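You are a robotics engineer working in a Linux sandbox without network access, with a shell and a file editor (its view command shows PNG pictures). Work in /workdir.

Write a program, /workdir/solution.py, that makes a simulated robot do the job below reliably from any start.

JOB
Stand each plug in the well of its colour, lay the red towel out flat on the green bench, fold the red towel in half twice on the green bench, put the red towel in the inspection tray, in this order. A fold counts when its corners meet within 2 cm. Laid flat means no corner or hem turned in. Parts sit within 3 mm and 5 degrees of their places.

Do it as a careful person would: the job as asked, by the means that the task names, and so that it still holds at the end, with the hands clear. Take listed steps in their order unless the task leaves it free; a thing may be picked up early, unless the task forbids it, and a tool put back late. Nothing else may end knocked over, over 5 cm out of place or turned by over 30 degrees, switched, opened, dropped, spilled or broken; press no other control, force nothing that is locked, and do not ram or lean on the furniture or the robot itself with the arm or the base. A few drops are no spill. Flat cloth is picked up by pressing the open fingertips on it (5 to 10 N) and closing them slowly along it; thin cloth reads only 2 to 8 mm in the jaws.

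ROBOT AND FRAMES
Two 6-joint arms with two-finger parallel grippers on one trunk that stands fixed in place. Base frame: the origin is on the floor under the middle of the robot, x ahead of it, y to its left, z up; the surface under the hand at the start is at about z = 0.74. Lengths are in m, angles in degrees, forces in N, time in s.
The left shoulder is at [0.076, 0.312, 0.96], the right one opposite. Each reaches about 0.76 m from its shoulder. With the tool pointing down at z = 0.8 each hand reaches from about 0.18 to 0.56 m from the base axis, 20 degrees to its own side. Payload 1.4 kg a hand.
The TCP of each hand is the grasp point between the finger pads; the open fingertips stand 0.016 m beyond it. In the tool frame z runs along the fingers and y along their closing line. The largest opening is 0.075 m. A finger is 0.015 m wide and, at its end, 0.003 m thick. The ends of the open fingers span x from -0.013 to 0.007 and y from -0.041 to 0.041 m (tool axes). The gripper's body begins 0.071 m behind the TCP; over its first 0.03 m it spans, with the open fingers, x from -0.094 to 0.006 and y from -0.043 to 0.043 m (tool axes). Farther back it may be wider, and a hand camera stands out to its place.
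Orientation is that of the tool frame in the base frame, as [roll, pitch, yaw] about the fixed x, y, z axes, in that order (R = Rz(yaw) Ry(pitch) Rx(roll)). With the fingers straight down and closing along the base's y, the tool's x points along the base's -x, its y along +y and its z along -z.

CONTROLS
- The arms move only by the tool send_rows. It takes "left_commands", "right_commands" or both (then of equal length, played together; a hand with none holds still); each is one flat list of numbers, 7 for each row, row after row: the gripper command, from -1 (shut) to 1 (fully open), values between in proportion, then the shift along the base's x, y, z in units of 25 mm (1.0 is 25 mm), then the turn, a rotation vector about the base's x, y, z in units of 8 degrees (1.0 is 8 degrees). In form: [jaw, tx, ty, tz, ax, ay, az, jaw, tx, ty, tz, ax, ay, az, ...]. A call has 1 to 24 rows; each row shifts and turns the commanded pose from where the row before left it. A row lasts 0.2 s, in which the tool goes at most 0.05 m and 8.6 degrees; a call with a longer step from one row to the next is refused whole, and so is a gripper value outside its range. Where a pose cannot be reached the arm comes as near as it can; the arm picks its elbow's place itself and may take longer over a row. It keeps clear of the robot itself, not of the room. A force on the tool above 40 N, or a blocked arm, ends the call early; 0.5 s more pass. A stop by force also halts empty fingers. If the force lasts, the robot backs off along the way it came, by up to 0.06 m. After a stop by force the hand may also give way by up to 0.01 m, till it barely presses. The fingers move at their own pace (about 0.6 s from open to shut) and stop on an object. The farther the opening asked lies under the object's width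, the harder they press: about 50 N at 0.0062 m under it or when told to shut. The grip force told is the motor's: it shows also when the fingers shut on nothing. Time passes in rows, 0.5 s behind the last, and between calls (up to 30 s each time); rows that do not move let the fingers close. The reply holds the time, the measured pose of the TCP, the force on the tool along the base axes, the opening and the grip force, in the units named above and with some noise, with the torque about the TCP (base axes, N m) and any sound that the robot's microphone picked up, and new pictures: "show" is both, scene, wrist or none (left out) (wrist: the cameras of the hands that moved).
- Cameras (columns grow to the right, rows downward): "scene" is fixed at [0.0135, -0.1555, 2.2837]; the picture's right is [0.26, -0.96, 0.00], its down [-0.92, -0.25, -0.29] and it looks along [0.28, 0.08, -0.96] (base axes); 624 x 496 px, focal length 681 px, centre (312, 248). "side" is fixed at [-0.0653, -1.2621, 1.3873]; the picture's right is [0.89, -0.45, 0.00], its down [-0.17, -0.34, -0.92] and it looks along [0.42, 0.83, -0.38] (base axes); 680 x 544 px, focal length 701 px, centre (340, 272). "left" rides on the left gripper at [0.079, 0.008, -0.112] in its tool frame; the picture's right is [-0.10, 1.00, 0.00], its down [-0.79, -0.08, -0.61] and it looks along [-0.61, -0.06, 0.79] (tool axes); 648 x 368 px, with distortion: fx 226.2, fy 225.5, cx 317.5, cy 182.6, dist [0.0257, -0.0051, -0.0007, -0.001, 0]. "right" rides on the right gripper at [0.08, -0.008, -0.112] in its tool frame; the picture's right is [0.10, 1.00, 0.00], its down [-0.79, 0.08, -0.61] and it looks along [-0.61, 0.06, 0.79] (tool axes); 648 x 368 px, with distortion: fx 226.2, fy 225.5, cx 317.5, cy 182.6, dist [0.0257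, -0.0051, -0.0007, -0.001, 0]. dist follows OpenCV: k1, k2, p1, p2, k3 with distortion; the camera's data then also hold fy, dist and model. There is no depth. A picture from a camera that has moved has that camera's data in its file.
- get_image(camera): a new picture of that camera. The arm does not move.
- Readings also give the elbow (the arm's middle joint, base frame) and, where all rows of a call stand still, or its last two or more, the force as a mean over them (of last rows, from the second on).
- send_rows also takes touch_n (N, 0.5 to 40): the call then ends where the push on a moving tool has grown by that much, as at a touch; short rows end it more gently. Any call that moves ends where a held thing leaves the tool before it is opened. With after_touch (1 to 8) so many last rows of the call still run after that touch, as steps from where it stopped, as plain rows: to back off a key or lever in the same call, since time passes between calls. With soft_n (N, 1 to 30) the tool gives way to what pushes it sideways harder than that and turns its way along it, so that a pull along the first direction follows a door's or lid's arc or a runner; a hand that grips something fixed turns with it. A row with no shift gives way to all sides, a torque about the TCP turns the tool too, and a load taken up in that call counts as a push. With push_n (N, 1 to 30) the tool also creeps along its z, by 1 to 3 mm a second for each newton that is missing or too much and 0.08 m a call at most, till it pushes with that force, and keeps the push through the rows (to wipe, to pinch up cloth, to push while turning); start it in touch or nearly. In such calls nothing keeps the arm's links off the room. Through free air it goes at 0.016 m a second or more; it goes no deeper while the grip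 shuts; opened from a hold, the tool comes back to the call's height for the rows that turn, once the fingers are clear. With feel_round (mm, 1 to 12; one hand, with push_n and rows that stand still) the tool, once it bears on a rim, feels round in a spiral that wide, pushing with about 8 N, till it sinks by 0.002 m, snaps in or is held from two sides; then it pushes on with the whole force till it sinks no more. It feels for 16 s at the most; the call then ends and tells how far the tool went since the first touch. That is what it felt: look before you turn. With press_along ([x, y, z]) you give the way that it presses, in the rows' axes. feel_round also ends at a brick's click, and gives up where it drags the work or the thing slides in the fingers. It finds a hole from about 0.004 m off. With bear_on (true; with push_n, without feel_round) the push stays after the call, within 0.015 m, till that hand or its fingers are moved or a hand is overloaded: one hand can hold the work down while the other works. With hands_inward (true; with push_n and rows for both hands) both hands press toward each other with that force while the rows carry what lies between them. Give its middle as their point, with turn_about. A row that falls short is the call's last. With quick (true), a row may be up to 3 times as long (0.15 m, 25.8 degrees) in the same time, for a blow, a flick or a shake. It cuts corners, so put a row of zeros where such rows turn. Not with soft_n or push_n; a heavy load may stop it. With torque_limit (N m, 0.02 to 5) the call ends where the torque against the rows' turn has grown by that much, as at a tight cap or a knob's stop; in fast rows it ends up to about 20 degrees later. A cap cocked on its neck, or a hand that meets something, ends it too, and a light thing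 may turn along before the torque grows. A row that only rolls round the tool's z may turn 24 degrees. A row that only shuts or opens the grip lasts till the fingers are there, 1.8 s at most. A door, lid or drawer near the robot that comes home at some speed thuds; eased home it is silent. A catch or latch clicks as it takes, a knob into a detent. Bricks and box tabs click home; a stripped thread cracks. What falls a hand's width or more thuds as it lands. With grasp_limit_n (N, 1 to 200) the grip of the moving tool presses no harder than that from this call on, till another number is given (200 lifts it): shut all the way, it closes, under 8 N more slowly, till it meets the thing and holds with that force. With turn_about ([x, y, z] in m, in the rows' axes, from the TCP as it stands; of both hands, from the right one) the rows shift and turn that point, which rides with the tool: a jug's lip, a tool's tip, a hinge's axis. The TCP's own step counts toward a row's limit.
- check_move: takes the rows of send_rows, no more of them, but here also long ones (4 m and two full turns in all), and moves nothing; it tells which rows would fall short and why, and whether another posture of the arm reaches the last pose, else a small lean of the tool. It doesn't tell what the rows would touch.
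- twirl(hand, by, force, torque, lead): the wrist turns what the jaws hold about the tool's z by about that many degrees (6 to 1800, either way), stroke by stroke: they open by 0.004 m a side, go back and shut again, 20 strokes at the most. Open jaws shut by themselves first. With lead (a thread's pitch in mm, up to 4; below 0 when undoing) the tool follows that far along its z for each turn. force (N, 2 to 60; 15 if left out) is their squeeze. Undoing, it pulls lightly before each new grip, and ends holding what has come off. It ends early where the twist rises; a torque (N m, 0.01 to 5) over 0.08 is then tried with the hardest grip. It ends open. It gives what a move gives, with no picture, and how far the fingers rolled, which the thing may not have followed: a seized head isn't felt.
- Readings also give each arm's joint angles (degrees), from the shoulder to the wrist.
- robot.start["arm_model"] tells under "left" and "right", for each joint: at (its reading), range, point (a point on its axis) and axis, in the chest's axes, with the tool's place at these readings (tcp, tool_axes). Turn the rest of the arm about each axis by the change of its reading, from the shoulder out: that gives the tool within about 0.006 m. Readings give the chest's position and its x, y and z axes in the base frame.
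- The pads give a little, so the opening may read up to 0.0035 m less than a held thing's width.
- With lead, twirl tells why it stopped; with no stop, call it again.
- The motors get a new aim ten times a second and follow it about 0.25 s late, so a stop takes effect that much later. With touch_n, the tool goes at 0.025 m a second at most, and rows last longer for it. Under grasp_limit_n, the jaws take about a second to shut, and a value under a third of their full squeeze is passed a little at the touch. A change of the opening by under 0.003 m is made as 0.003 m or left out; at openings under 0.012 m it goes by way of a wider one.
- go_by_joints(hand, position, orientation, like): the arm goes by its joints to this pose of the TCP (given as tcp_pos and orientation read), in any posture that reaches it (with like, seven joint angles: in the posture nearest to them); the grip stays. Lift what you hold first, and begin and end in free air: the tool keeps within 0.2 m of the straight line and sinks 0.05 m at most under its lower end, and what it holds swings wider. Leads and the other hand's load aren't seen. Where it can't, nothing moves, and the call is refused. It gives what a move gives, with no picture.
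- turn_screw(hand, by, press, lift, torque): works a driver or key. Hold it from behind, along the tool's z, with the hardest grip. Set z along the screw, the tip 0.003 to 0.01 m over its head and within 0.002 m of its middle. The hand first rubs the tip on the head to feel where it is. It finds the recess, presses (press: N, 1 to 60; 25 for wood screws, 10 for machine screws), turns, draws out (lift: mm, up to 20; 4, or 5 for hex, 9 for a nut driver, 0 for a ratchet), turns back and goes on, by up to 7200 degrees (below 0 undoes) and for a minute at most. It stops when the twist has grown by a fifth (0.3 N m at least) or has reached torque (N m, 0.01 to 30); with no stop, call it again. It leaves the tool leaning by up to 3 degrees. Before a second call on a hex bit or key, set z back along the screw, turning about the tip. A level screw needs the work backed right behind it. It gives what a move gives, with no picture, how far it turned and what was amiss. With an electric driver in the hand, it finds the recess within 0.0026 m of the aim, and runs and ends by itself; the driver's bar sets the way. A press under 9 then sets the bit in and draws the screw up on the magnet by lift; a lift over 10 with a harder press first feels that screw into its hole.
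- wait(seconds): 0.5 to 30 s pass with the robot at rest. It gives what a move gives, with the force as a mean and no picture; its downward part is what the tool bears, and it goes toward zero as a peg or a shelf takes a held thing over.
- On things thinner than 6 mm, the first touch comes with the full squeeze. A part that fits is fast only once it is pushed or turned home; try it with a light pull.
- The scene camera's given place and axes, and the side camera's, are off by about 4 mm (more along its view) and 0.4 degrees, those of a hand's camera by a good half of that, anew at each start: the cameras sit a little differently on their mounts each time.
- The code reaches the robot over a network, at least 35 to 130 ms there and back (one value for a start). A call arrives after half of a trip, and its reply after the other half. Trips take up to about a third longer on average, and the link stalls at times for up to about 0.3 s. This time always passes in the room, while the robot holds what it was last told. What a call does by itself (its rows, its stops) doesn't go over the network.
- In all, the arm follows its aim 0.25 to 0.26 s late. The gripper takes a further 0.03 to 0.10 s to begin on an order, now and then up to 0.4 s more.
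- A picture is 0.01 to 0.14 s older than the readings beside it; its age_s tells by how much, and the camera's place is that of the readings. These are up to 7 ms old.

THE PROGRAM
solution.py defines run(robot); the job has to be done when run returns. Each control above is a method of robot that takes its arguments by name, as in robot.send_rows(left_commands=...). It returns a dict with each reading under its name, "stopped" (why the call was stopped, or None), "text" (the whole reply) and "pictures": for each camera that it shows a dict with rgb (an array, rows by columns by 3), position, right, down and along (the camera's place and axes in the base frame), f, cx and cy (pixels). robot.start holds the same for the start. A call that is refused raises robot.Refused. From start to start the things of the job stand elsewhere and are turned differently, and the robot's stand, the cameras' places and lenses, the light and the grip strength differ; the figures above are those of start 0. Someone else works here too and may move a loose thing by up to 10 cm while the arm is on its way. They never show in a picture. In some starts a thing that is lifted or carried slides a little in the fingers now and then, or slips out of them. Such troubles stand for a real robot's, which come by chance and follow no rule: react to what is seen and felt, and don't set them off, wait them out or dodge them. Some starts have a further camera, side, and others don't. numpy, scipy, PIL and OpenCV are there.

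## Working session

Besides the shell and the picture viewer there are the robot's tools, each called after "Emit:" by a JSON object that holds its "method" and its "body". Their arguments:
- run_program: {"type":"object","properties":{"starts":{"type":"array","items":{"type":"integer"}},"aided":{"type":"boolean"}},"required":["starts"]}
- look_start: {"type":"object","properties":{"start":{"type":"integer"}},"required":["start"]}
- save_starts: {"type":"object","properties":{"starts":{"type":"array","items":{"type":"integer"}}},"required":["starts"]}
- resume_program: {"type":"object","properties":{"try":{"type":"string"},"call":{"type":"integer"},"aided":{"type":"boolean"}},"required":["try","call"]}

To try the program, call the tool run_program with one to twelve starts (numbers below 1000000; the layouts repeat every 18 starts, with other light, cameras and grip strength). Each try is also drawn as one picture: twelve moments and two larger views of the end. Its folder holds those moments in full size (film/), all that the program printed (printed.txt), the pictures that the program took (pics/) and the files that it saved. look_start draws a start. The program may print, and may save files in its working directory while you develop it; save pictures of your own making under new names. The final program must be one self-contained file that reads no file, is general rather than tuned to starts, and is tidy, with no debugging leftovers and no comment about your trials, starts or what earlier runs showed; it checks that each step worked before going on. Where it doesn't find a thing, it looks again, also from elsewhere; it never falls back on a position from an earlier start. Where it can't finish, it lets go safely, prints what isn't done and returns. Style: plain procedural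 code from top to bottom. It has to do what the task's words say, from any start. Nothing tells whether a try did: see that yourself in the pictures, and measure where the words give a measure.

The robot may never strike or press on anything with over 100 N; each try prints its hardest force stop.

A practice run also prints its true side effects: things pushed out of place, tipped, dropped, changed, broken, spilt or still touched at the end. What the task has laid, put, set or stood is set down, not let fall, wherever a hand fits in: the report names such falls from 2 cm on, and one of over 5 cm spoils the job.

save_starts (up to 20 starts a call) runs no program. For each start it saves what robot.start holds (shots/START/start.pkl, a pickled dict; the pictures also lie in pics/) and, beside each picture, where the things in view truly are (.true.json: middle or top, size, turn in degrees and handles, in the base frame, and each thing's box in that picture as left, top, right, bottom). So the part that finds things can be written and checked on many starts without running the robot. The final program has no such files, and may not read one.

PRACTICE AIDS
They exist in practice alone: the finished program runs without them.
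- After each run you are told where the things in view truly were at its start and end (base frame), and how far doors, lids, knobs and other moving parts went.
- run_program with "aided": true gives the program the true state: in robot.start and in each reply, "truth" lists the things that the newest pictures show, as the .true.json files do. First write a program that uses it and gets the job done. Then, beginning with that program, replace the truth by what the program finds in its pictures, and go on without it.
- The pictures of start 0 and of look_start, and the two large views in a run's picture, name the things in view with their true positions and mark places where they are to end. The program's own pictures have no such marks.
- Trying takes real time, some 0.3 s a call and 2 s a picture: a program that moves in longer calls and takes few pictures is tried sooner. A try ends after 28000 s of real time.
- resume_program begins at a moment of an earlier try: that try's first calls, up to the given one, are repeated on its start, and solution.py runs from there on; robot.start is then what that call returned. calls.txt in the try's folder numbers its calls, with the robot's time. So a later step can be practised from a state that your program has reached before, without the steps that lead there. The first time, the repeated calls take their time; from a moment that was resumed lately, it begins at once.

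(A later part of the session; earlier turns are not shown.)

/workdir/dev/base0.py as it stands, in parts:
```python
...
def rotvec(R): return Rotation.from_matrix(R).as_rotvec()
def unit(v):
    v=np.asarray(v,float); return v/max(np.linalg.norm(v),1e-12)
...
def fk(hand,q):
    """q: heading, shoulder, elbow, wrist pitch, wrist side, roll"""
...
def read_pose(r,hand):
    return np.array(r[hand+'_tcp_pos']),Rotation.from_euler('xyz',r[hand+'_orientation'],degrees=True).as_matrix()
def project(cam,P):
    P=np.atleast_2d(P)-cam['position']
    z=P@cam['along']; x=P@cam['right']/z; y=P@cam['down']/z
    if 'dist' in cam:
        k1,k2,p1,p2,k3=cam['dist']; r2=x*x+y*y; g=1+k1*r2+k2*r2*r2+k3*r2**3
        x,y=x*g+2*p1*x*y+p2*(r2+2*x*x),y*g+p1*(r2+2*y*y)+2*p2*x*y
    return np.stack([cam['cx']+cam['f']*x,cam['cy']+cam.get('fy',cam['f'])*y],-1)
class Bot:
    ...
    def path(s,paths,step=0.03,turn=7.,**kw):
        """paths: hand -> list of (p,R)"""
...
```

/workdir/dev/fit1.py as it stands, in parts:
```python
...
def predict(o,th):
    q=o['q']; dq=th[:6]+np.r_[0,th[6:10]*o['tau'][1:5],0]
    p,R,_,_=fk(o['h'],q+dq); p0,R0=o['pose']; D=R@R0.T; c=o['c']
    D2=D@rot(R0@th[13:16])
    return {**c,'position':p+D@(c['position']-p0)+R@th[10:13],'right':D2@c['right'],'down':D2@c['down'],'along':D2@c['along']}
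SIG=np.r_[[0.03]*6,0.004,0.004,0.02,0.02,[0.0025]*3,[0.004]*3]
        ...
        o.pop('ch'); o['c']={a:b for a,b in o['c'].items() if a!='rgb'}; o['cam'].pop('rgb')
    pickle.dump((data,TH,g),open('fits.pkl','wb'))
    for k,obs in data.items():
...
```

```bash
cd /workdir/dev && cat > fit2.py << 'EOF'
from fit1 import *
import sys
np.set_printoptions(suppress=True,linewidth=200,precision=2,floatmode='fixed')
data,TH,g=pickle.load(open('fits.pkl','rb'))
A=lambda c:np.stack([c['right'],c['down'],c['along']],1)
def design(o,prev,feat):
    p,R,pts,ax=fk(o['h'],o['q']); cp=o['c']['position']
    J=np.concatenate([np.cross(ax,cp-pts),ax],1).T
    cols=[];sig=[]
    def add(M,s): cols.append(np.atleast_2d(M.T).T); sig.extend([s]*cols[-1].shape[1])
    T=lambda M:np.vstack([M,0*M]); W=lambda M,c:np.vstack([np.cross(M.T,cp-c).T,M])
    add(J,0.05); add(T(R),0.002); add(W(R,cp),0.004)
    if 'b' in feat: add(T(np.eye(3)),0.03)
    if 'c' in feat: add(J[:,1:4]*o['tau'][1:4],0.005)
    if 'r' in feat: add(W(np.eye(3),p),0.02)
    if 't' in feat: add(T(R),0.01)
    if 'a' in feat:
        for k in range(3): add(T(np.eye(3))*(p-[0.35,0,0.9])[k],0.05)
    if 'g' in feat: add(J*(o['q']-[0,0,2,1,0,0]),0.02)
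    if 'k' in feat: add(J*np.sign(o['q']-prev),0.005)
    if 'l' in feat: add(T(np.stack([unit(pts[2]-pts[1]),unit(pts[3]-pts[2])],1)),0.005)
    return np.hstack(cols),np.array(sig)
for feat in ['','b','bc','br','bt','ba','bg','bk','bl','bck','bcg','bcgk']:
    out=[]
    for k,obs in data.items():
        H=[];y=[];prev=obs[0]['q'];rows=[]
        for o in obs:
            M,sig=design(o,prev,feat); prev=o['q']
            if np.sqrt(np.diag(o['cov'])[:3]).max()>0.004: continue
            e=np.r_[o['cam']['position']-o['c']['position'],rotvec(A(o['cam'])@A(o['c']).T)]
            L=np.linalg.cholesky(np.linalg.inv(o['cov']+np.diag([0.0007]*3+[0.002]*3)**2)).T
            H.append(L@M); y.append(L@e); rows.append((M,e,o))
        n=len(H); H=np.vstack(H); y=np.concatenate(y); w=np.ones(len(y))
        for it in range(10):
            th=np.linalg.lstsq(np.vstack([H*w[:,None],np.diag(1/sig)]),np.r_[y*w,0*sig],rcond=None)[0]
            r=(H@th-y).reshape(-1,6); w=np.repeat(1/np.sqrt(1+(r**2).mean(1)/2),6)
        out.append(np.median(np.sqrt((r**2).mean(1))))
        if feat in('b','bck'): print('   ',k,n,np.degrees(th[:6]),th[6:9]*1000,np.degrees(th[9:12]),th[12:15]*1000,np.degrees(th[15:]))
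    print(feat,np.array(out))
EOF
python3 fit2.py
```

```text
 [1.55 1.03 1.11 1.45 1.50 1.61]
    (0, 'right') 11 [ 0.07 -0.20  0.25  3.55  0.08 -1.51] [ 0.41 -2.39 -2.47] [ 0.01 -0.24  0.06] [15.01  1.63 -3.84] []
    (0, 'left') 14 [-0.45  0.75  0.43  0.82 -2.22  0.72] [ 0.77 -1.64 -2.09] [ 0.27 -0.21  0.05] [ 6.00 -2.93  5.30] []
    (3, 'right') 11 [-0.26 -0.30  0.30 -2.00 -1.09 -0.05] [-1.77  0.45 -1.13] [-0.11 -0.26 -0.01] [-7.20 -2.31  0.49] []
    (3, 'left') 13 [ 0.64  1.23 -0.65 -4.26  1.22  2.38] [-2.40  0.51 -1.26] [ 0.07 -0.40 -0.00] [-20.22  -2.59   3.31] []
    (9, 'right') 16 [-0.49  0.01  0.59  1.08 -0.96 -0.45] [-2.52 -0.06 -2.34] [ 0.11 -0.26  0.00] [ 6.82 -0.24  1.84] []
    (9, 'left') 11 [-0.18  0.11  0.19  2.69 -0.84 -0.21] [ 4.32 -1.20 -3.90] [ 0.26 -0.16  0.04] [13.38 -1.47  1.74] []
b [0.79 0.91 1.05 0.85 0.92 1.44]
bc [0.81 0.90 1.02 0.70 0.82 1.14]
br [0.71 0.87 0.93 0.85 0.95 1.10]
bt [0.78 0.91 1.05 0.88 0.94 1.06]
ba [0.69 0.95 1.00 0.82 0.85 0.99]
bg [0.76 0.68 0.83 0.65 0.73 1.25]
bk [0.91 0.83 0.84 0.90 0.85 0.95]
bl [0.78 0.93 1.06 0.86 0.93 1.48]
    (0, 'right') 11 [ 0.14 -0.88  0.09  3.74  0.04 -1.49] [ 0.41 -2.42 -1.75] [ 0.04 -0.19  0.06] [16.12  1.27 -4.07] [ 0.07  0.06  0.22  0.06  0.01 -0.00  0.05 -0.05 -0.05]
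    (0, 'left') 14 [-0.30 -0.75  0.31  0.68 -2.05  0.87] [-0.10 -2.05 -0.59] [ 0.11 -0.14  0.06] [ 7.53 -4.68  5.86] [ 0.10  0.21  0.18  0.04 -0.04 -0.02 -0.04 -0.10 -0.07]
    (3, 'right') 11 [-0.19 -0.67  0.30 -1.70 -1.09 -0.04] [-1.63 -0.03 -1.25] [-0.12 -0.18  0.00] [-6.94 -2.24 -1.13] [ 0.03 -0.03  0.05 -0.02 -0.09 -0.12  0.01 -0.09 -0.15]
    (3, 'left') 13 [ 0.68 -0.61  0.13 -4.04  1.23  2.41] [-3.20 -0.03  0.19] [-0.01 -0.27  0.01] [-18.17  -4.02   2.25] [ 0.13 -0.03  0.01  0.03 -0.03 -0.01 -0.07 -0.10 -0.05]
    (9, 'right') 16 [-0.45 -0.46  0.29  1.14 -0.93 -0.41] [-2.42 -0.06 -1.66] [ 0.12 -0.05  0.00] [ 6.53 -0.46  1.48] [ 0.06  0.03  0.21 -0.09 -0.01  0.02 -0.06 -0.12 -0.10]
    (9, 'left') 11 [-0.01 -1.85 -0.04  2.78 -0.67 -0.08] [ 3.34 -1.56 -2.99] [ 0.16 -0.07  0.05] [16.56 -3.53  1.12] [ 0.12  0.28  0.14  0.09  0.05  0.06 -0.07 -0.12 -0.03]
bck [0.77 0.83 0.82 0.69 0.74 1.01]
bcg [0.75 0.68 0.83 0.66 0.71 1.14]
bcgk [0.70 0.64 0.65 0.66 0.67 0.84]
```

```bash
cd /workdir/dev && cat > t5.py << 'EOF'
from base0 import *
np.set_printoptions(suppress=True,linewidth=200,precision=1,floatmode='fixed')
tiles=[]
for st in range(18):
    d=pickle.load(open(f'../shots/{st}/start.pkl','rb')); row=[]
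    for h in ['left','right']:
        c=d['pictures'][h]; p,R=read_pose(d,h); w=d[h+'_grip_width']/2
        uv=project(c,p+np.array([[0.007,-w,0.016],[0.007,w,0.016]])@R.T)
        im=cv2.cvtColor(c['rgb'],cv2.COLOR_RGB2BGR)
        for k,(x0,y0) in enumerate([(248,140),(368,140)]):
            t=cv2.resize(im[y0:y0+36,x0:x0+30],None,fx=5,fy=5,interpolation=cv2.INTER_CUBIC)
            cv2.circle(t,(int((uv[k,0]-x0+.5)*5),int((uv[k,1]-y0+.5)*5)),3,(0,0,255),-1); row.append(t)
    tiles.append(np.hstack(row))
cv2.imwrite('a.png',np.vstack([np.hstack(tiles[i:i+3]) for i in range(0,18,3)]))
EOF
python3 t5.py
```

```text
(no output)
```

View /workdir/dev/a.png

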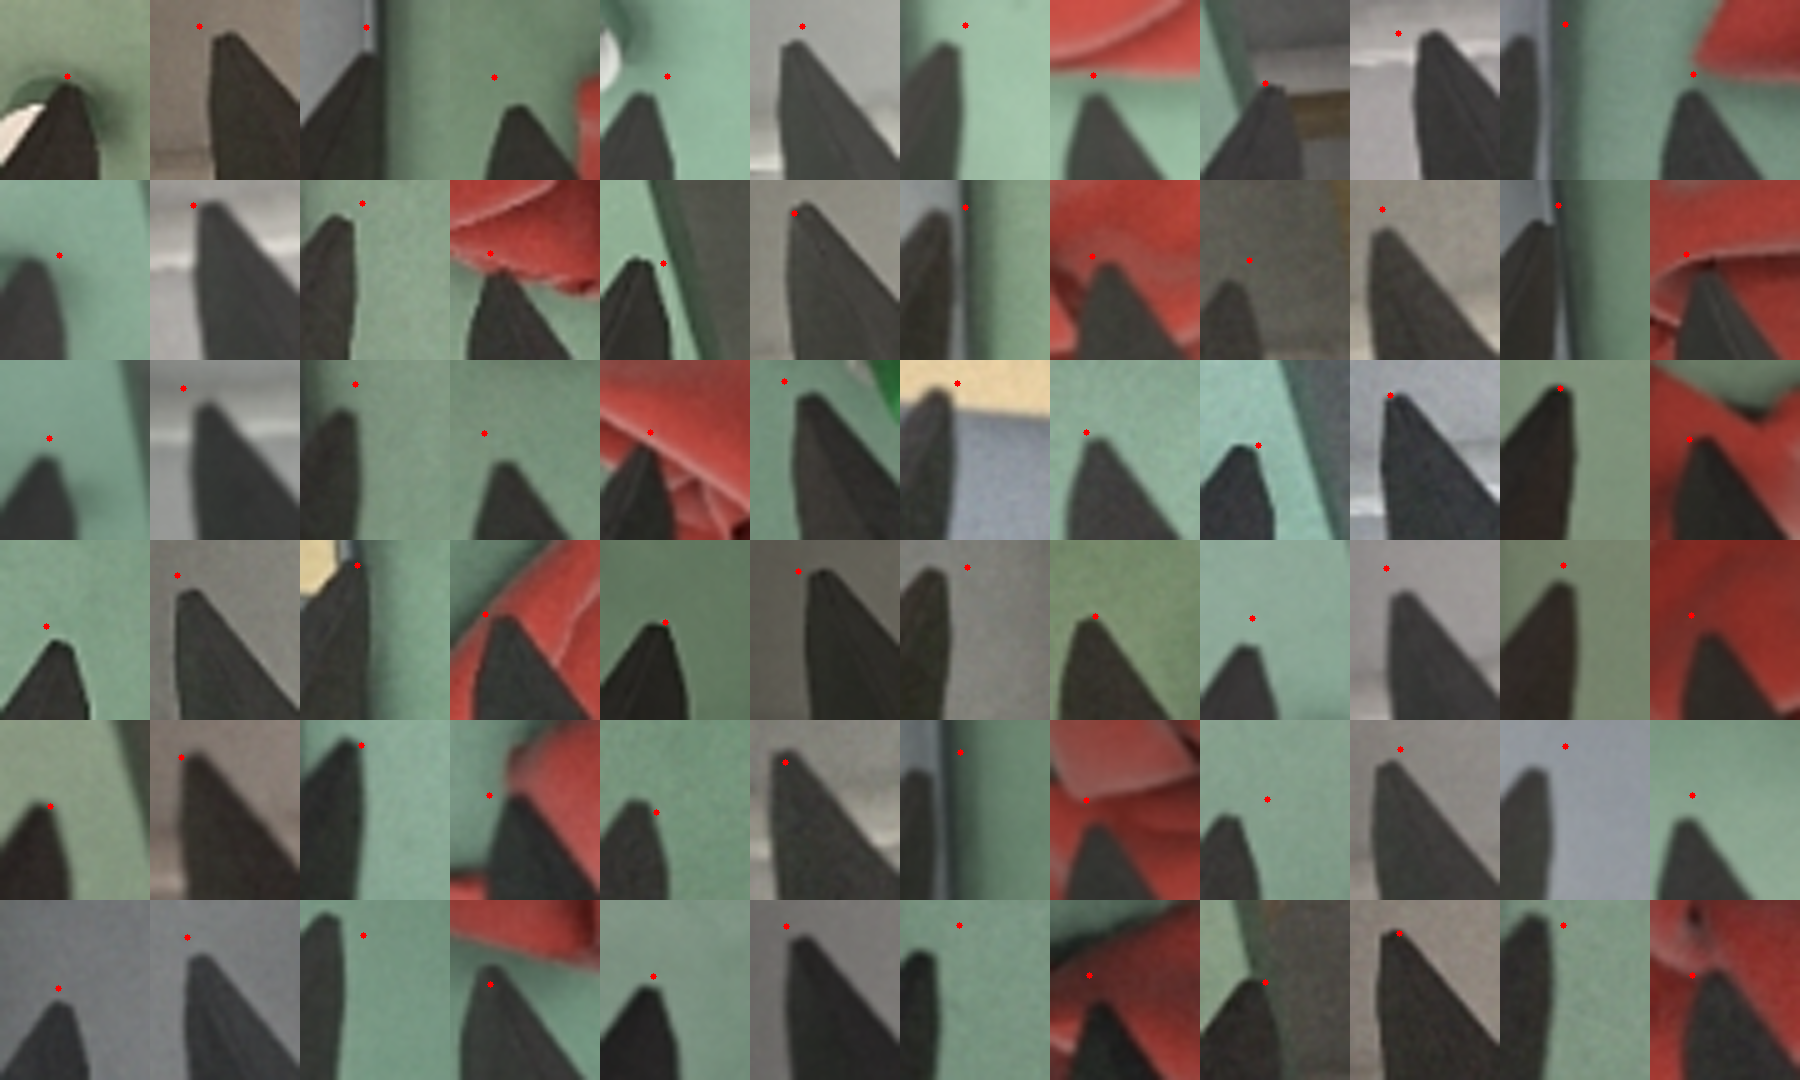

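```bash
mkdir -p /workdir/src && cd /workdir/src && cat > 00_head.py << 'EOF'
"""Stand six plugs in their wells, then flatten a towel, fold it twice and lay it in the tray.

All places are kept in the bench frame: origin in the middle of the bench top, x away from
the robot, y to its left, z up. Lengths are in m.
"""
import itertools
from types import SimpleNamespace as Record

import cv2
import numpy as np
from scipy import ndimage
from scipy.optimize import least_squares

EX, EY, EZ = np.eye(3)
HANDS = ("left", "right")

# The things of the job.
BENCH_Z = 0.74
BENCH_HALF = np.array([0.35, 0.46])
RACK_TOP = 0.026
RACK_HALF = np.array([0.0386, 0.120])
WELL_AHEAD = 0.007
WELL_PITCH = 0.0395
WELL_PLAY = 0.0007
TRAY_FLOOR = 0.004
TRAY_AHEAD = 0.160
TRAY_HALF = 0.119
COLOURS = ("white", "yellow", "orange", "green", "blue", "black")
FOOT_RADIUS = {colour: 0.009 + 0.0015 * i for i, colour in enumerate(COLOURS)}
FOOT_TOP = 0.020
PLUG_TOP = 0.056
HANDLE_RADIUS = 0.0065
TOWEL_SIDE = 0.30

# The robot.
ARM_BASE = {"left": np.array([0.06, 0.3, 0.96]), "right": np.array([0.06, -0.3, 0.96])}
SHOULDER_OUT, UPPER_ARM, FOREARM, WRIST = 0.02, 0.264, 0.2523, 0.074
FOREARM_BEND = np.radians(13.76)
TCP_FROM_WRIST = np.array([0.044, 0.0, 0.1665])
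JOINT_RANGE = np.radians([[-148, 148], [-88, 118], [22, 175], [-88, 88], [-88, 88], [-118, 118]])
FULL_OPEN = 0.075
TIP = 0.016

# The map of the bench: x down the rows, y along the columns.
CELL = 0.002
MAP_HALF = BENCH_HALF + 0.10


class Trouble(Exception):
    """A step of the job could not be done."""
EOF
cat > 10_geometry.py << 'EOF'


# ---------------------------------------------------------------- geometry

def unit(v):
    v = np.asarray(v, float)
    return v / np.maximum(np.linalg.norm(v, axis=-1, keepdims=True), 1e-12)


def length(v):
    return np.linalg.norm(v, axis=-1)


def rotation(vector):
    return cv2.Rodrigues(np.asarray(vector, float))[0]


def rotation_vector(matrix):
    return cv2.Rodrigues(np.ascontiguousarray(matrix))[0].ravel()


def at_height(xy, z):
    xy = np.asarray(xy, float)[..., :2]
    return np.concatenate([xy, np.full(xy.shape[:-1] + (1,), z)], -1)


def heading(v):
    return np.arctan2(v[1], v[0])


def direction(angle):
    return np.array([np.cos(angle), np.sin(angle), 0.0])


def tool_axes(yaw, lean=0.0, toward=None):
    """Fingers down with the camera behind them as seen along yaw, then leant so that
    the fingers point toward a heading (by default toward yaw)."""
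    toward = yaw if toward is None else toward
    return rotation(np.cross(direction(toward), EZ) * lean) @ rotation(EZ * yaw) @ np.diag([-1.0, 1.0, -1.0])


def project(view, points):
    local = (np.asarray(points, float) - view.place) @ view.axes
    x, y = np.moveaxis(local[..., :2] / np.maximum(local[..., 2:], 1e-4), -1, 0)
    k1, k2, p1, p2, k3 = view.dist
    r2 = np.minimum(x * x + y * y, 4.0)
    gain = 1 + k1 * r2 + k2 * r2 ** 2 + k3 * r2 ** 3
    bent = [x * gain + 2 * p1 * x * y + p2 * (r2 + 2 * x * x), y * gain + p1 * (r2 + 2 * y * y) + 2 * p2 * x * y]
    return np.stack(bent, -1) * view.focal + view.centre


def rays(view, pixels):
    pixels = np.asarray(pixels, float)
    lens = np.array([[view.focal[0], 0, view.centre[0]], [0, view.focal[1], view.centre[1]], [0, 0, 1]])
    flat = cv2.undistortPoints(pixels.reshape(-1, 1, 2), lens, view.dist).reshape(pixels.shape)
    return unit(at_height(flat, 1.0) @ view.axes.T)


def on_plane(view, pixels, z=0.0):
    ray = rays(view, pixels)
    return view.place + ray * ((z - view.place[2]) / np.minimum(ray[..., 2:], -1e-3))


def in_picture(view, pixels, border=1):
    height, width = view.rgb.shape[:2]
    return np.all((pixels >= border) & (pixels <= np.array([width, height]) - 1 - border), -1)


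def sample(image, pixels):
    """Values of an image between its pixels."""
    pixels = np.asarray(pixels, np.float32)
    flat = pixels.reshape(-1, 2)
    flat = np.vstack([flat, np.zeros((-len(flat) % 256, 2), np.float32)]).reshape(-1, 256, 2)
    values = cv2.remap(image.astype(np.float32, copy=False), flat, None, cv2.INTER_LINEAR,
                       borderMode=cv2.BORDER_REPLICATE)
    return values.reshape((-1,) + image.shape[2:])[:pixels.size // 2].reshape(pixels.shape[:-1] + image.shape[2:])


def nudged(view, change):
    """The view with its camera shifted by change[:3] and turned by change[3:]."""
    return Record(**{**vars(view), "place": view.place + change[:3], "axes": rotation(change[3:]) @ view.axes})


def map_points(z=0.0):
    x, y = (np.arange(-half, half, CELL) + CELL / 2 for half in MAP_HALF)
    return at_height(np.stack(np.meshgrid(x, y, indexing="ij"), -1), z)


def map_place(cells):
    return (np.asarray(cells, float) + 0.5) * CELL - MAP_HALF


def map_value(chart, points):
    cells = (np.asarray(points, float)[..., :2] + MAP_HALF) / CELL - 0.5
    return sample(chart, cells[..., ::-1])


def top_view(view, image, z=0.0):
    """An image of this view, laid out on the map at height z; zero where the view ends."""
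    pixels = project(view, map_points(z)).astype(np.float32)
    return cv2.remap(image.astype(np.float32), pixels, None, cv2.INTER_LINEAR)


def blobs(mask):
    """The connected parts of a mask, largest first."""
    count, labels, stats, _ = cv2.connectedComponentsWithStats(mask.astype(np.uint8))
    order = 1 + np.argsort(-stats[1:, cv2.CC_STAT_AREA])
    return [labels == i for i in order[:12]]


def disc(radius):
    return cv2.getStructuringElement(cv2.MORPH_ELLIPSE, (2 * radius + 1, 2 * radius + 1))


def grown(mask, radius):
    return cv2.dilate(mask.astype(np.uint8), disc(radius)) > 0


def shrunk(mask, radius):
    return cv2.erode(mask.astype(np.uint8), disc(radius)) > 0


def bounding_rectangle(points):
    """Middle, short and long side, and the heading of the short side."""
    middle, (a, b), angle = cv2.minAreaRect(np.asarray(points, np.float32)[:, :2] * 1000)
    return np.array(middle) / 1000, min(a, b) / 1000, max(a, b) / 1000, np.radians(angle + (0 if a < b else 90))
EOF
cat > 20_arm.py << 'EOF'


# ---------------------------------------------------------------- the arm and its errors

def chain(hand, q):
    """TCP, tool axes, and the places of shoulder, elbow and the two wrist joints, in the base frame."""
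    axes = rotation(EZ * q[0])
    shoulder = ARM_BASE[hand] + SHOULDER_OUT * axes[:, 0]
    along = lambda angle: np.sin(angle) * axes[:, 0] + np.cos(angle) * EZ
    elbow = shoulder + UPPER_ARM * along(q[1])
    wrist = elbow + FOREARM * along(q[1] + q[2] - FOREARM_BEND)
    cuff = wrist + WRIST * along(q[1] + q[2] + q[3])
    tool = axes @ rotation(EY * (q[1] + q[2] + q[3])) @ rotation(EX * q[4]) @ rotation(EZ * q[5])
    return cuff + tool @ TCP_FROM_WRIST, tool, np.array([shoulder, elbow, wrist, cuff])


def joints_for(hand, place, axes):
    """Joint angles for a pose in the base frame; the elbow's is far out of range if the pose is too far."""
    cuff = place - axes @ TCP_FROM_WRIST - ARM_BASE[hand]
    turn = heading(cuff)
    local = rotation(-EZ * turn) @ axes
    pitch = np.arctan2(local[0, 2], local[2, 2]) % (2 * np.pi)
    out = length(cuff[:2]) - SHOULDER_OUT - WRIST * np.sin(pitch)
    up = cuff[2] - WRIST * np.cos(pitch)
    cosine = (out ** 2 + up ** 2 - UPPER_ARM ** 2 - FOREARM ** 2) / (2 * UPPER_ARM * FOREARM)
    bend = np.arccos(np.clip(cosine, -1, 1)) - 3 * max(cosine - 1, 0)
    lift = np.arctan2(out, up) - np.arctan2(FOREARM * np.sin(bend), UPPER_ARM + FOREARM * np.cos(bend))
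    return np.array([turn, lift, bend + FOREARM_BEND, pitch - lift - bend - FOREARM_BEND,
                     -np.arcsin(np.clip(local[1, 2], -1, 1)), np.arctan2(local[1, 0], local[1, 1])])


def read_pose(reply, hand):
    roll, pitch, yaw = np.radians(reply[hand + "_orientation"])
    return np.array(reply[hand + "_tcp_pos"]), rotation(EZ * yaw) @ rotation(EY * pitch) @ rotation(EX * roll)


def read_joints(job, hand):
    return joints_for(hand, *read_pose(job.reply, hand))


def joint_errors(q, errors):
    """Offsets of the six joints, with the sag of the three that carry the arm."""
    hand_load = 0.2 * np.sin(q[1] + q[2] + q[3])
    elbow_load = 0.8 * np.sin(q[1] + q[2] - FOREARM_BEND) + hand_load
    loads = np.array([1.2 * np.sin(q[1]) + elbow_load, elbow_load, hand_load])
    return errors[:6] + np.r_[0, errors[6:9] * loads, 0, 0]


def true_pose(job, hand, q, errors=None):
    """Where the tool really is on the bench when the motors read q."""
    errors = job.arms[hand].errors if errors is None else errors
    place, axes, _ = chain(hand, q + joint_errors(q, errors))
    return (place + errors[9:12] - job.origin) @ job.frame, job.frame.T @ axes


def motor_joints(job, hand, place, axes):
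    """What the motors must read for the tool to be really at this pose."""
    errors = job.arms[hand].errors
    q = joints_for(hand, job.frame @ place + job.origin - errors[9:12], job.frame @ axes)
    return q - joint_errors(q, errors)


def pose(job, hand):
    return true_pose(job, hand, read_joints(job, hand))


def slack(q):
    """Degrees left to the nearest end of a joint's range."""
    return np.degrees(np.minimum(q - JOINT_RANGE[:, 0], JOINT_RANGE[:, 1] - q).min())


def reach(job, hand, place, axes):
    return slack(motor_joints(job, hand, np.asarray(place, float), axes))


def arm_base(job, hand):
    return (ARM_BASE[hand] - job.origin) @ job.frame


def camera_pose(job, hand, q, errors):
    """Place and axes of a hand's camera; the last six errors are those of its mount."""
    place, axes = true_pose(job, hand, q, errors)
    arm = job.arms[hand]
    return place + axes @ (arm.mount_place + errors[12:15]), axes @ rotation(errors[15:18]) @ arm.mount_axes


def new_arm(start, hand):
    place, axes = read_pose(start, hand)
    view = raw_view(start["pictures"][hand])
    spread = np.r_[np.radians([0.8, 0.7, 0.7, 3.5, 2.0, 2.0, 0.4, 0.4, 0.4]), [0.008] * 3, [0.002] * 3, [0.005] * 3]
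    # The readings are about right at the fingertips, so a joint's offset comes with a shift that offsets it.
    link = np.eye(18)
    usual = np.radians([0, 25, 95, 55, 0, 0])
    for i in range(6):
        link[9:12, i] = (chain(hand, usual)[0] - chain(hand, usual + 1e-4 * np.eye(6)[i])[0]) / 1e-4
    return Record(errors=np.zeros(18), doubt=link @ np.diag(spread ** 2) @ link.T, opening=start[hand + "_grip_width"],
                  mount_place=axes.T @ (view.place - place), mount_axes=axes.T @ view.axes)
EOF
cat > 30_views.py << 'EOF'


# ---------------------------------------------------------------- pictures and the fixed things in them

def raw_view(picture):
    rgb = np.asarray(picture["rgb"], np.float32)
    return Record(rgb=rgb, place=np.array(picture["position"], float),
                  axes=np.stack([picture["right"], picture["down"], picture["along"]], 1).astype(float),
                  focal=np.array([picture["f"], picture.get("fy", picture["f"])]),
                  centre=np.array([picture["cx"], picture["cy"]]),
                  dist=np.array(picture.get("dist", np.zeros(5)), float))


def add_colours(view):
    """Take the colour cast out by the greys in the picture, and add maps of the colours that matter."""
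    some = view.rgb[::4, ::4].reshape(-1, 3)
    some = some[(some.min(1) > 25) & (some.max(1) < 245)]
    shares = some / some.mean(1, keepdims=True)
    cast = np.ones(3)
    for width in (0.14, 0.09, 0.06):
        grey = length(shares - cast) < width
        cast = np.median(shares[grey], 0) if grey.sum() > 50 else cast
    view.rgb = (view.rgb / cast).astype(np.float32)
    view.soft = cv2.GaussianBlur(view.rgb, (0, 0), 0.7)
    red, green, blue = np.moveaxis(view.soft, -1, 0)
    view.light = (red + green + blue) / 3
    total = 3 * view.light + 30
    view.bench = np.clip(np.minimum(green - red, 1.6 * (green - blue)) / total / 0.09, -0.3, 1.2)
    view.wood = np.clip(np.minimum(red - blue, 1.6 * (green - blue)) / total / 0.13, -0.3, 1.2)
    view.red = (red - green - np.abs(green - blue)) / total / 0.25
    return view


def rectangle_edges(half, count):
    """Points on the sides of a rectangle about the origin, and the way inward at each."""
    points, inward = [], []
    for axis, sign in itertools.product((0, 1), (-1, 1)):
        n = max(4, int(count * half[1 - axis] / half.sum() / 2))
        side = np.zeros((n, 3))
        side[:, axis] = sign * half[axis]
        side[:, 1 - axis] = np.linspace(-0.94, 0.94, n) * half[1 - axis]
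        points.append(side)
        inward.append(np.tile(-sign * np.eye(3)[axis], (n, 1)))
    return np.vstack(points), np.vstack(inward)


def bench_edges():
    points, inward = rectangle_edges(BENCH_HALF, 260)
    return Record(points=points, inward=inward, colour="bench")


def in_rack(rack, points):
    """From the frame of the wooden rack of wells (its middle and heading) to the bench frame."""
    return np.asarray(points, float) @ rotation(EZ * rack[2]).T + [rack[0], rack[1], 0.0]


def well_place(rack, colour):
    return in_rack(rack, [WELL_AHEAD, (2.5 - COLOURS.index(colour)) * WELL_PITCH, 0.0])


def rack_edges(rack):
    points, inward = rectangle_edges(RACK_HALF, 90)
    return Record(points=in_rack(rack, points + RACK_TOP * EZ), inward=inward @ rotation(EZ * rack[2]).T, colour="wood")


def well_edges(rack, colours):
    ring = np.array([direction(angle) for angle in np.arange(16) * np.pi / 8])
    points = [well_place(rack, c) + ring * (FOOT_RADIUS[c] + WELL_PLAY) + (RACK_TOP - 0.001) * EZ for c in colours]
    return Record(points=np.reshape(points, (-1, 3)), inward=np.tile(ring, (len(colours), 1)), colour="well")


def edge_pixels(view, edges):
    """Which of the edge points are in view, their pixels, and the way inward in the picture."""
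    pixels = project(view, edges.points)
    seen = in_picture(view, pixels, 3) & (unit(edges.points - view.place) @ view.axes[:, 2] > 0.45)
    along = project(view, edges.points + 0.001 * np.cross(edges.inward, EZ)) - pixels
    across = unit(along[:, ::-1] * [-1, 1])
    across *= np.sign(np.sum(across * (project(view, edges.points + 0.001 * edges.inward) - pixels), 1))[:, None]
    return np.flatnonzero(seen), pixels[seen], across[seen]


def find_edges(view, edges, span):
    """Search across each edge, span pixels either way. Returns the indices, pixels and normals of the finds."""
    index, pixels, across = edge_pixels(view, edges)
    if len(index) == 0:
        return index, pixels, across
    steps = np.arange(-span - 2, span + 2.1, 0.5)
    lines = pixels[:, None] + steps[None, :, None] * across[:, None]
    if edges.colour == "well":
        light = sample(view.light, lines)
        rise = (light[:, 8:] - light[:, :-8]) / (light[:, 8:] + 10) * (sample(view.wood, lines)[:, 8:] > 0.5) * 1.5
    else:
        colour = sample(getattr(view, edges.colour), lines)
        rise = colour[:, 8:] - np.maximum(colour[:, :-8], 0)
    usable = in_picture(view, lines) & (sample(view.hidden, lines) < 0.5)
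    rise = rise * (usable[:, 8:] & usable[:, :-8])
    best = np.argmax(rise - 0.1 * np.abs(steps[4:-4]) / max(span, 4), 1)
    rows = np.arange(len(best))
    found = rise[rows, best] > 0.4
    near = best[:, None] + np.arange(9)
    slope = length(np.gradient(sample(view.soft, lines), axis=1))[rows[:, None], near]
    weight = np.maximum(slope - 0.5 * slope.max(1, keepdims=True), 0) + 1e-9
    offset = (weight * steps[near]).sum(1) / weight.sum(1)
    return index[found], (pixels + offset[:, None] * across)[found], across[found]


def fit_edges(view_of, edges_of, doubt, spans, start=None):
    """Fit parameters (expected to be zero within the covariance doubt) so that model edges meet those in a picture.
    Returns them, their new covariance, and how many points agree."""
    values = np.zeros(len(doubt)) if start is None else start
    whiten = np.linalg.cholesky(np.linalg.inv(doubt)).T
    for span in spans:
        finds = [find_edges(view_of(values), edges, span) if span < 6 or edges.colour != "well" else None
                 for edges in edges_of(values)]
        scale = max(0.6, span / 7)

        def misses(trial):
            view = view_of(trial)
            return np.concatenate([np.sum((project(view, edges.points[find[0]]) - find[1]) * find[2], 1)
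                                   for edges, find in zip(edges_of(trial), finds) if find is not None])

        for _ in range(5):
            miss = misses(values)
            slopes = np.stack([(misses(values + 1e-5 * step) - miss) / 1e-5 for step in np.eye(len(values))], 1)
            weight = 1 / (1 + (miss / scale) ** 2) / (2 * scale)
            system = np.vstack([slopes * weight[:, None], whiten])
            values = values - np.linalg.lstsq(system, np.r_[miss * weight, whiten @ values], rcond=None)[0]
    return values, np.linalg.inv(system.T @ system), int(np.sum(np.abs(misses(values)) < 1.0))


def find_bench(job):
    """Set the bench frame from the scene camera, and correct that camera by the bench's known shape."""
    view = add_colours(raw_view(job.robot.get_image(camera="scene")["pictures"]["scene"]))
    view.hidden = np.zeros_like(view.light)
    parts = blobs(grown(shrunk(view.bench > 0.5, 1), 1))
    if not parts:
        return False
    green = sum(part for part in parts if part.sum() > 0.02 * parts[0].sum()) > 0
    middle, short, long, yaw = bounding_rectangle(on_plane(view, np.argwhere(green)[:, ::-1], BENCH_Z))
    if max(abs(short - 2 * BENCH_HALF[0]), abs(long - 2 * BENCH_HALF[1])) > 0.08:
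        return False
    yaw += np.pi * (direction(yaw)[:2] @ middle < 0)

    def from_bench(change):
        origin, frame = at_height(middle + change[:2], BENCH_Z), rotation(EZ * (yaw + change[2]))
        moved = nudged(view, change[3:])
        moved.place, moved.axes = (moved.place - origin) @ frame, frame.T @ moved.axes
        return moved

    doubt = np.diag(np.array([0.03, 0.03, 0.05, 0.004, 0.004, 0.012, 0.006, 0.006, 0.006]) ** 2)
    change, _, agreeing = fit_edges(from_bench, lambda _: [bench_edges()], doubt, (16, 8, 4, 2.5))
    job.origin, job.frame = at_height(middle + change[:2], BENCH_Z), rotation(EZ * (yaw + change[2]))
    job.scene = from_bench(change)
    return agreeing > 90


def scene_view(job, reply=None):
    picture = (reply or job.robot.get_image(camera="scene"))["pictures"]["scene"]
    view = add_colours(raw_view(picture))
    view.place, view.axes, view.hidden = job.scene.place, job.scene.axes, np.zeros_like(view.light)
    dev_view(job, "scene", view, picture)  #DEV
    return view


def find_rack(view):
    """Middle and heading of the wooden rack of wells, which lies across the near end of the tray; or None."""
    wood = top_view(view, view.wood, RACK_TOP) > 0.55
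    wood &= np.all(np.abs(map_points()[..., :2]) < BENCH_HALF, -1)
    for part in blobs(shrunk(grown(wood, 2), 2)):
        middle, short, long, yaw = bounding_rectangle(map_place(np.argwhere(part)))
        if abs(short - 2 * RACK_HALF[0]) > 0.025 or abs(long - 2 * RACK_HALF[1]) > 0.025:
            continue
        probe = [project(view, at_height(middle, 0.0) + side * TRAY_AHEAD * direction(yaw)) for side in (1, -1)]
        floor = [abs(sample(view.bench, pixel)) + 2 * np.any(np.abs(on_plane(view, pixel)[:2]) > BENCH_HALF)
                 for pixel in probe]
        guess = np.r_[middle, yaw + np.pi * (floor[1] < floor[0])]
        change, _, agreeing = fit_edges(lambda _: view, lambda change: [rack_edges(guess + change)],
                                        np.diag([0.01, 0.01, 0.08]) ** 2, (5, 3, 2))
        if agreeing > 35:
            return guess + change
    return None
EOF
cat > ../dev/devtools.py << 'EOF'


import pickle, os, sys, time
DEV = Record(n=0, notes=None, truth=None, calls=0, t0=time.time())
def note(*a):
    if DEV.notes is None:
        DEV.notes = open('notes.txt', 'w') if os.path.exists('calls.txt') or '/runs/' in os.getcwd() else sys.stdout
    with np.printoptions(precision=3, suppress=True, linewidth=200):
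        print('[%d]' % DEV.calls, *[round(float(x), 4) if isinstance(x, (float, np.floating)) else x for x in a], file=DEV.notes, flush=True)
def dev_view(job, name, view, picture):
    if '/runs/' not in os.getcwd(): return
    DEV.n += 1
    os.makedirs('v', exist_ok=True)
    d = {k: v for k, v in vars(view).items() if k not in ('rgb', 'soft', 'light', 'bench', 'wood', 'red', 'hidden')}
    d['png'] = cv2.imencode('.png', np.asarray(picture['rgb'])[..., ::-1])[1]
    d.update(truth=DEV.truth, origin=job.origin, frame=job.frame, calls=DEV.calls, name=name)
    pickle.dump(d, open('v/%03d_%s.pkl' % (DEV.n, name), 'wb'))
    view.tag = DEV.n
class Spy:
    def __init__(s, robot):
        s._r = robot; s.start = robot.start; s.Refused = robot.Refused; DEV.truth = robot.start.get('truth')
    def __getattr__(s, name):
        f = getattr(s._r, name)
        def g(**kw):
            DEV.calls += 1
            r = f(**kw)
            if r.get('pictures'): DEV.truth = r.get('truth')
            if r.get('stopped') and 'touch' not in r['stopped']: note('STOP', r['stopped'])
            for k in r:
                if 'sound' in k or 'heard' in k: note('SOUND', k, r[k])
            return r
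        return g
def true_thing(job, name):
    found = [t for t in DEV.truth or [] if t['name'] == name]
    return found[-1] if found else None
def to_bench(job, p):
    return (np.asarray(p, float) - job.origin) @ job.frame
def checkpoint(job, name):
    note('CHECKPOINT', name, 'call', DEV.calls, 'clock', job.reply.get('clock'))
    pickle.dump(({k: v for k, v in vars(job).items() if k not in ('robot', 'reply')}, DEV.calls), open('state_%s.pkl' % name, 'wb'))
def restore(robot, path):
    d, DEV.calls = pickle.load(open(path, 'rb'))
    job = Record(robot=robot, **d)
    job.reply = robot.wait(seconds=0.5)
    return job
EOF
cat > ../dev/lib.py << 'EOF'
import glob, os
_src=''.join(open(f).read() for f in sorted(glob.glob('/workdir/src/*.py')))+open('/workdir/dev/devtools.py').read()
open('/workdir/dev/_all.py','w').write(_src)
from _all import *
import _all, json
np.set_printoptions(suppress=True,linewidth=200,precision=3)
def load_view(path):
    d=pickle.load(open(path,'rb')); v=Record(**d); v.raw=cv2.imdecode(v.png,1); v.rgb=v.raw[...,::-1].astype(np.float32); add_colours(v); v.hidden=np.zeros_like(v.light); return v
def sheet(ims,cols,path='/workdir/dev/a.png',scale=1):
    h=max(i.shape[0] for i in ims); w=max(i.shape[1] for i in ims); rows=-(-len(ims)//cols)
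    out=np.zeros((rows*h,cols*w,3),np.uint8)
    for k,i in enumerate(ims):
        i=np.clip(i,0,255).astype(np.uint8); i=i if i.ndim==3 else cv2.cvtColor(i,cv2.COLOR_GRAY2BGR)
        out[k//cols*h:k//cols*h+i.shape[0],k%cols*w:k%cols*w+i.shape[1]]=i
    cv2.imwrite(path,out if scale==1 else cv2.resize(out,None,fx=scale,fy=scale,interpolation=cv2.INTER_AREA if scale<1 else cv2.INTER_CUBIC))
def dots(im,uv,col=(255,0,255),r=1):
    for u in np.reshape(uv,(-1,2)):
        if np.all(np.abs(u)<5000): cv2.circle(im,(int(round(u[0])),int(round(u[1]))),r,col,-1)
class FakeRobot:
    def __init__(s,pics): s.pics=pics
    def get_image(s,camera): return {'pictures':s.pics}
EOF
cd ../dev && cat > t6.py << 'EOF'
from lib import *
ims=[]
for st in range(18):
    d=pickle.load(open(f'../shots/{st}/start.pkl','rb')); tr=json.load(open(f'../shots/{st}/pics/000_scene.true.json'))['things']
    b=[t for t in tr if t['name']=='green bench'][0]
    job=Record(robot=FakeRobot(d['pictures'])); t=time.time(); ok=find_bench(job)
    v=scene_view(job); rack=find_rack(v)
    print(st,ok,(job.origin-b['top'])*1000,np.degrees(heading(job.frame[:,0])).round(2),rack,round(time.time()-t,2))
    ims.append(np.stack([v.wood,v.bench,v.red],-1)*200)
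sheet(ims,6,scale=0.5)
EOF
python3 t6.py
```

```text
0 True [-4.169 -0.131  0.   ] 0.23 None 0.13
1 True [-12.942  -4.161   0.   ] -0.11 [-0.262 -0.289  6.284] 0.11
2 True [-1.771  0.167  0.   ] -0.29 None 0.11
3 True [1.083 4.396 0.   ] 0.24 [-0.262 -0.29   6.283] 0.13
4 True [-2.804 -7.06   0.   ] -0.08 None 0.11
5 True [-1.772 -4.206  0.   ] 0.4 None 0.11
6 True [-4.581  5.408  0.   ] 0.13 [-0.262 -0.29   6.283] 0.15
7 True [ 0.014 -2.993  0.   ] 0.04 [-0.263 -0.289  6.283] 0.14
8 True [ 1.199 -4.753  0.   ] 0.25 None 0.11
9 True [-4.115  0.457  0.   ] -0.3 [-0.261 -0.289  6.282] 0.13
10 True [-5.27  3.07  0.  ] 0.3 None 0.12
11 True [-7.574 -6.593  0.   ] -0.17 None 0.13
12 True [-3.189  0.135  0.   ] -0.03 [-0.262 -0.29   6.284] 0.19
13 True [-10.743  -7.625   0.   ] -0.1 None 0.12
14 True [-6.907  8.409  0.   ] -0.35 None 0.15
15 True [7.292 1.579 0.   ] -44.68 None 0.13
16 True [  1.77  -11.295   0.   ] -0.17 [-0.261 -0.287  6.284] 0.17
17 True [4.691 1.634 0.   ] -0.03 [-0.263 -0.295  6.282] 0.13
```

View /workdir/dev/a.png

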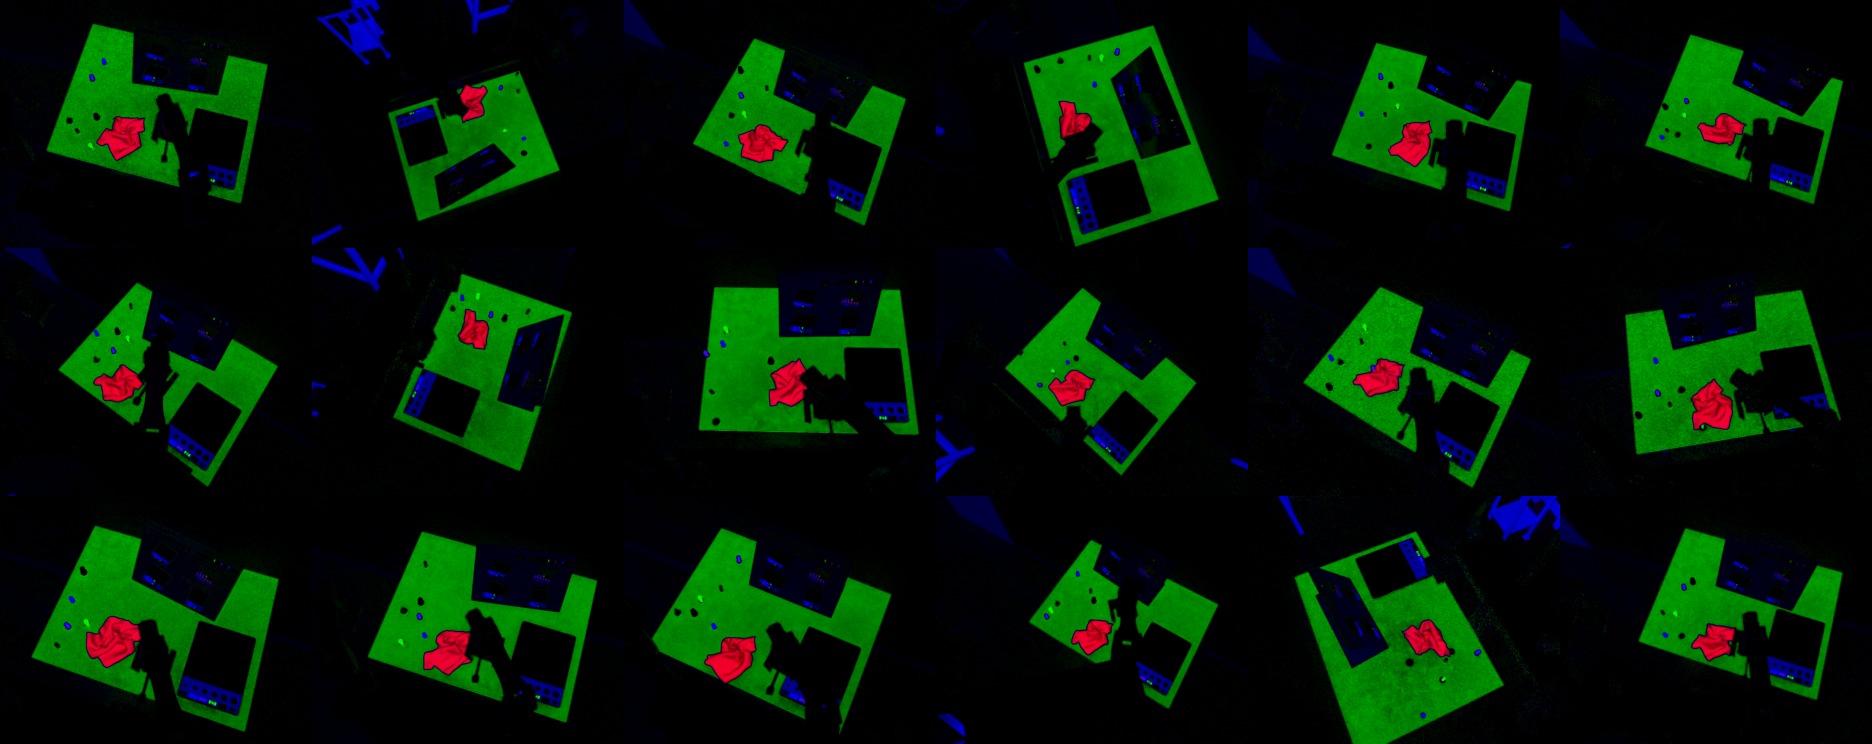

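```bash
cd /workdir/dev && cat > t7.py << 'EOF'
from lib import *
d=pickle.load(open(f'../shots/0/start.pkl','rb'))
sc,sd=raw_view(d['pictures']['scene']),raw_view(d['pictures']['side'])
def tri(obs):
    A=np.zeros((3,3));b=np.zeros(3)
    for v,u in obs:
        r=rays(v,np.array(u,float)); M=np.eye(3)-np.outer(r,r); A+=M; b+=M@v.place
    return np.linalg.solve(A,b)
z=lambda x,y:(150+(x+.5)/4-.5,140+(y+.5)/4-.5)
p=tri([(sc,(465,413)),(sd,z(272,995))]); print('slab',p)
r=rays(sd,np.array(z(275,1150))); print('slab bottom',sd.place+r*(p[1]-sd.place[1])/r[1])
for n,a,b in [('TL',(268,53),z(950,60)),('TR',(463,80),z(1476,232)),('BR',(436,190),z(1208,793)),('BL',(265,165),z(738,518))]:
    print(n,tri([(sc,a),(sd,b)]))
d=pickle.load(open(f'../shots/1/start.pkl','rb')); s1=raw_view(d['pictures']['scene'])
print(on_plane(s1,np.array([[156,197],[137,122],[420,110]]),p[2]))
for st in range(18):
    tr=json.load(open(f'../shots/{st}/pics/000_scene.true.json'))['things']; b=[t for t in tr if t['name']=='green bench'][0]
    for t in tr:
        if 'leaflet' in t['name']: print(st,(np.array(t['centre'])-b['top'])@rotation(EZ*np.radians(b['yaw']+90)),t['yaw']-b['yaw'],end='; ')
EOF
python3 t7.py
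```

```text
slab [ 0.164 -0.434  0.865]
slab bottom [ 0.158 -0.434  0.802]
TL [0.772 0.149 1.013]
TR [ 0.819 -0.265  1.01 ]
BR [ 0.671 -0.284  0.754]
BL [0.624 0.131 0.756]
[[ 0.141 -0.421  0.865]
 [-0.113 -0.414  0.865]
 [ 0.134  0.431  0.865]]
0 [ 0.196 -0.033  0.133] 6.0; 1 [ 0.19  -0.066  0.133] 10.0; 2 [ 0.156 -0.012  0.133] -2.0; 3 [0.151 0.038 0.133] 2.0; 6 [0.194 0.018 0.133] 9.0; 15 [0.228 0.1   0.133] -6.0; 
```

```bash
cd /workdir/dev && cat > t8.py << 'EOF'
from lib import *
def finger_tip(view, pixel):
    offsets = np.stack(np.meshgrid(np.arange(-10, 10.1, 0.25), np.arange(-10, 16.1, 0.25)), -1)
    patch = sample(view.light, pixel + offsets)
    dark, bright = np.percentile(patch[-24:], 15), np.median(patch[:12])
    if bright < 1.6 * dark or patch[:12].min() < (dark + bright) / 2: return None
    parts = blobs(patch < (dark + bright) / 2)
    rows = np.flatnonzero(parts[0].sum(1) >= 8)
    if not 8 < rows[0] < 72: return None
    return offsets[rows[0]:rows[0] + 6][parts[0][rows[0]:rows[0] + 6]].mean(0) + pixel
res={}
for st in range(18):
    d=pickle.load(open(f'../shots/{st}/start.pkl','rb'))
    for h in HANDS:
        v=add_colours(raw_view(d['pictures'][h])); p,R=read_pose(d,h); w=d[h+'_grip_width']/2
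        for s in (-1,1):
            u=finger_tip(v,project(v,p+R@[0.005,s*(w+.0015),0.016]))
            if u is not None:
                r=R.T@rays(v,u); o=R.T@(v.place-p); res.setdefault((h,s),[]).append(o+r*(0.016-o[2])/r[2]-[0,s*w,0])
for k,v in res.items(): print(k,len(v),np.mean(v,0)*1000,np.std(v,0)*1000)
d=pickle.load(open(f'../shots/0/start.pkl','rb')); ims=[]
for cam in ['right','side']:
    v=raw_view(d['pictures'][cam]); p,R=read_pose(d,'right'); im=cv2.resize(v.rgb[...,::-1].astype(np.uint8),None,fx=2,fy=2)
    w=0.0375
    for s in (-1,1):
        P=np.array([[x,s*y,z] for z,xs,ys in [(0.016,(-0.013,0.005),(w,w+.003)),(-0.056,(-0.094,0.007),(w,w+.028))] for x in xs for y in ys])
        cv2.polylines(im,[cv2.convexHull((project(v,p+P@R.T)*2+.5).astype(np.int32))],True,(255,0,255))
    ims.append(im if cam=='right' else cv2.resize(im[180:540,360:720],None,fx=2,fy=2))
cv2.imwrite('a.png',np.hstack([ims[0][:720,200:1100],ims[1]]))
EOF
python3 t8.py
```

```text
('left', -1) 13 [ 5.312 -2.036 16.   ] [1.618 1.68  0.   ]
('left', 1) 18 [ 5.238  1.823 16.   ] [1.508 1.585 0.   ]
('right', 1) 12 [ 4.864  2.02  16.   ] [2.066 1.853 0.   ]
('right', -1) 10 [ 5.335 -3.193 16.   ] [2.1   1.604 0.   ]
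```

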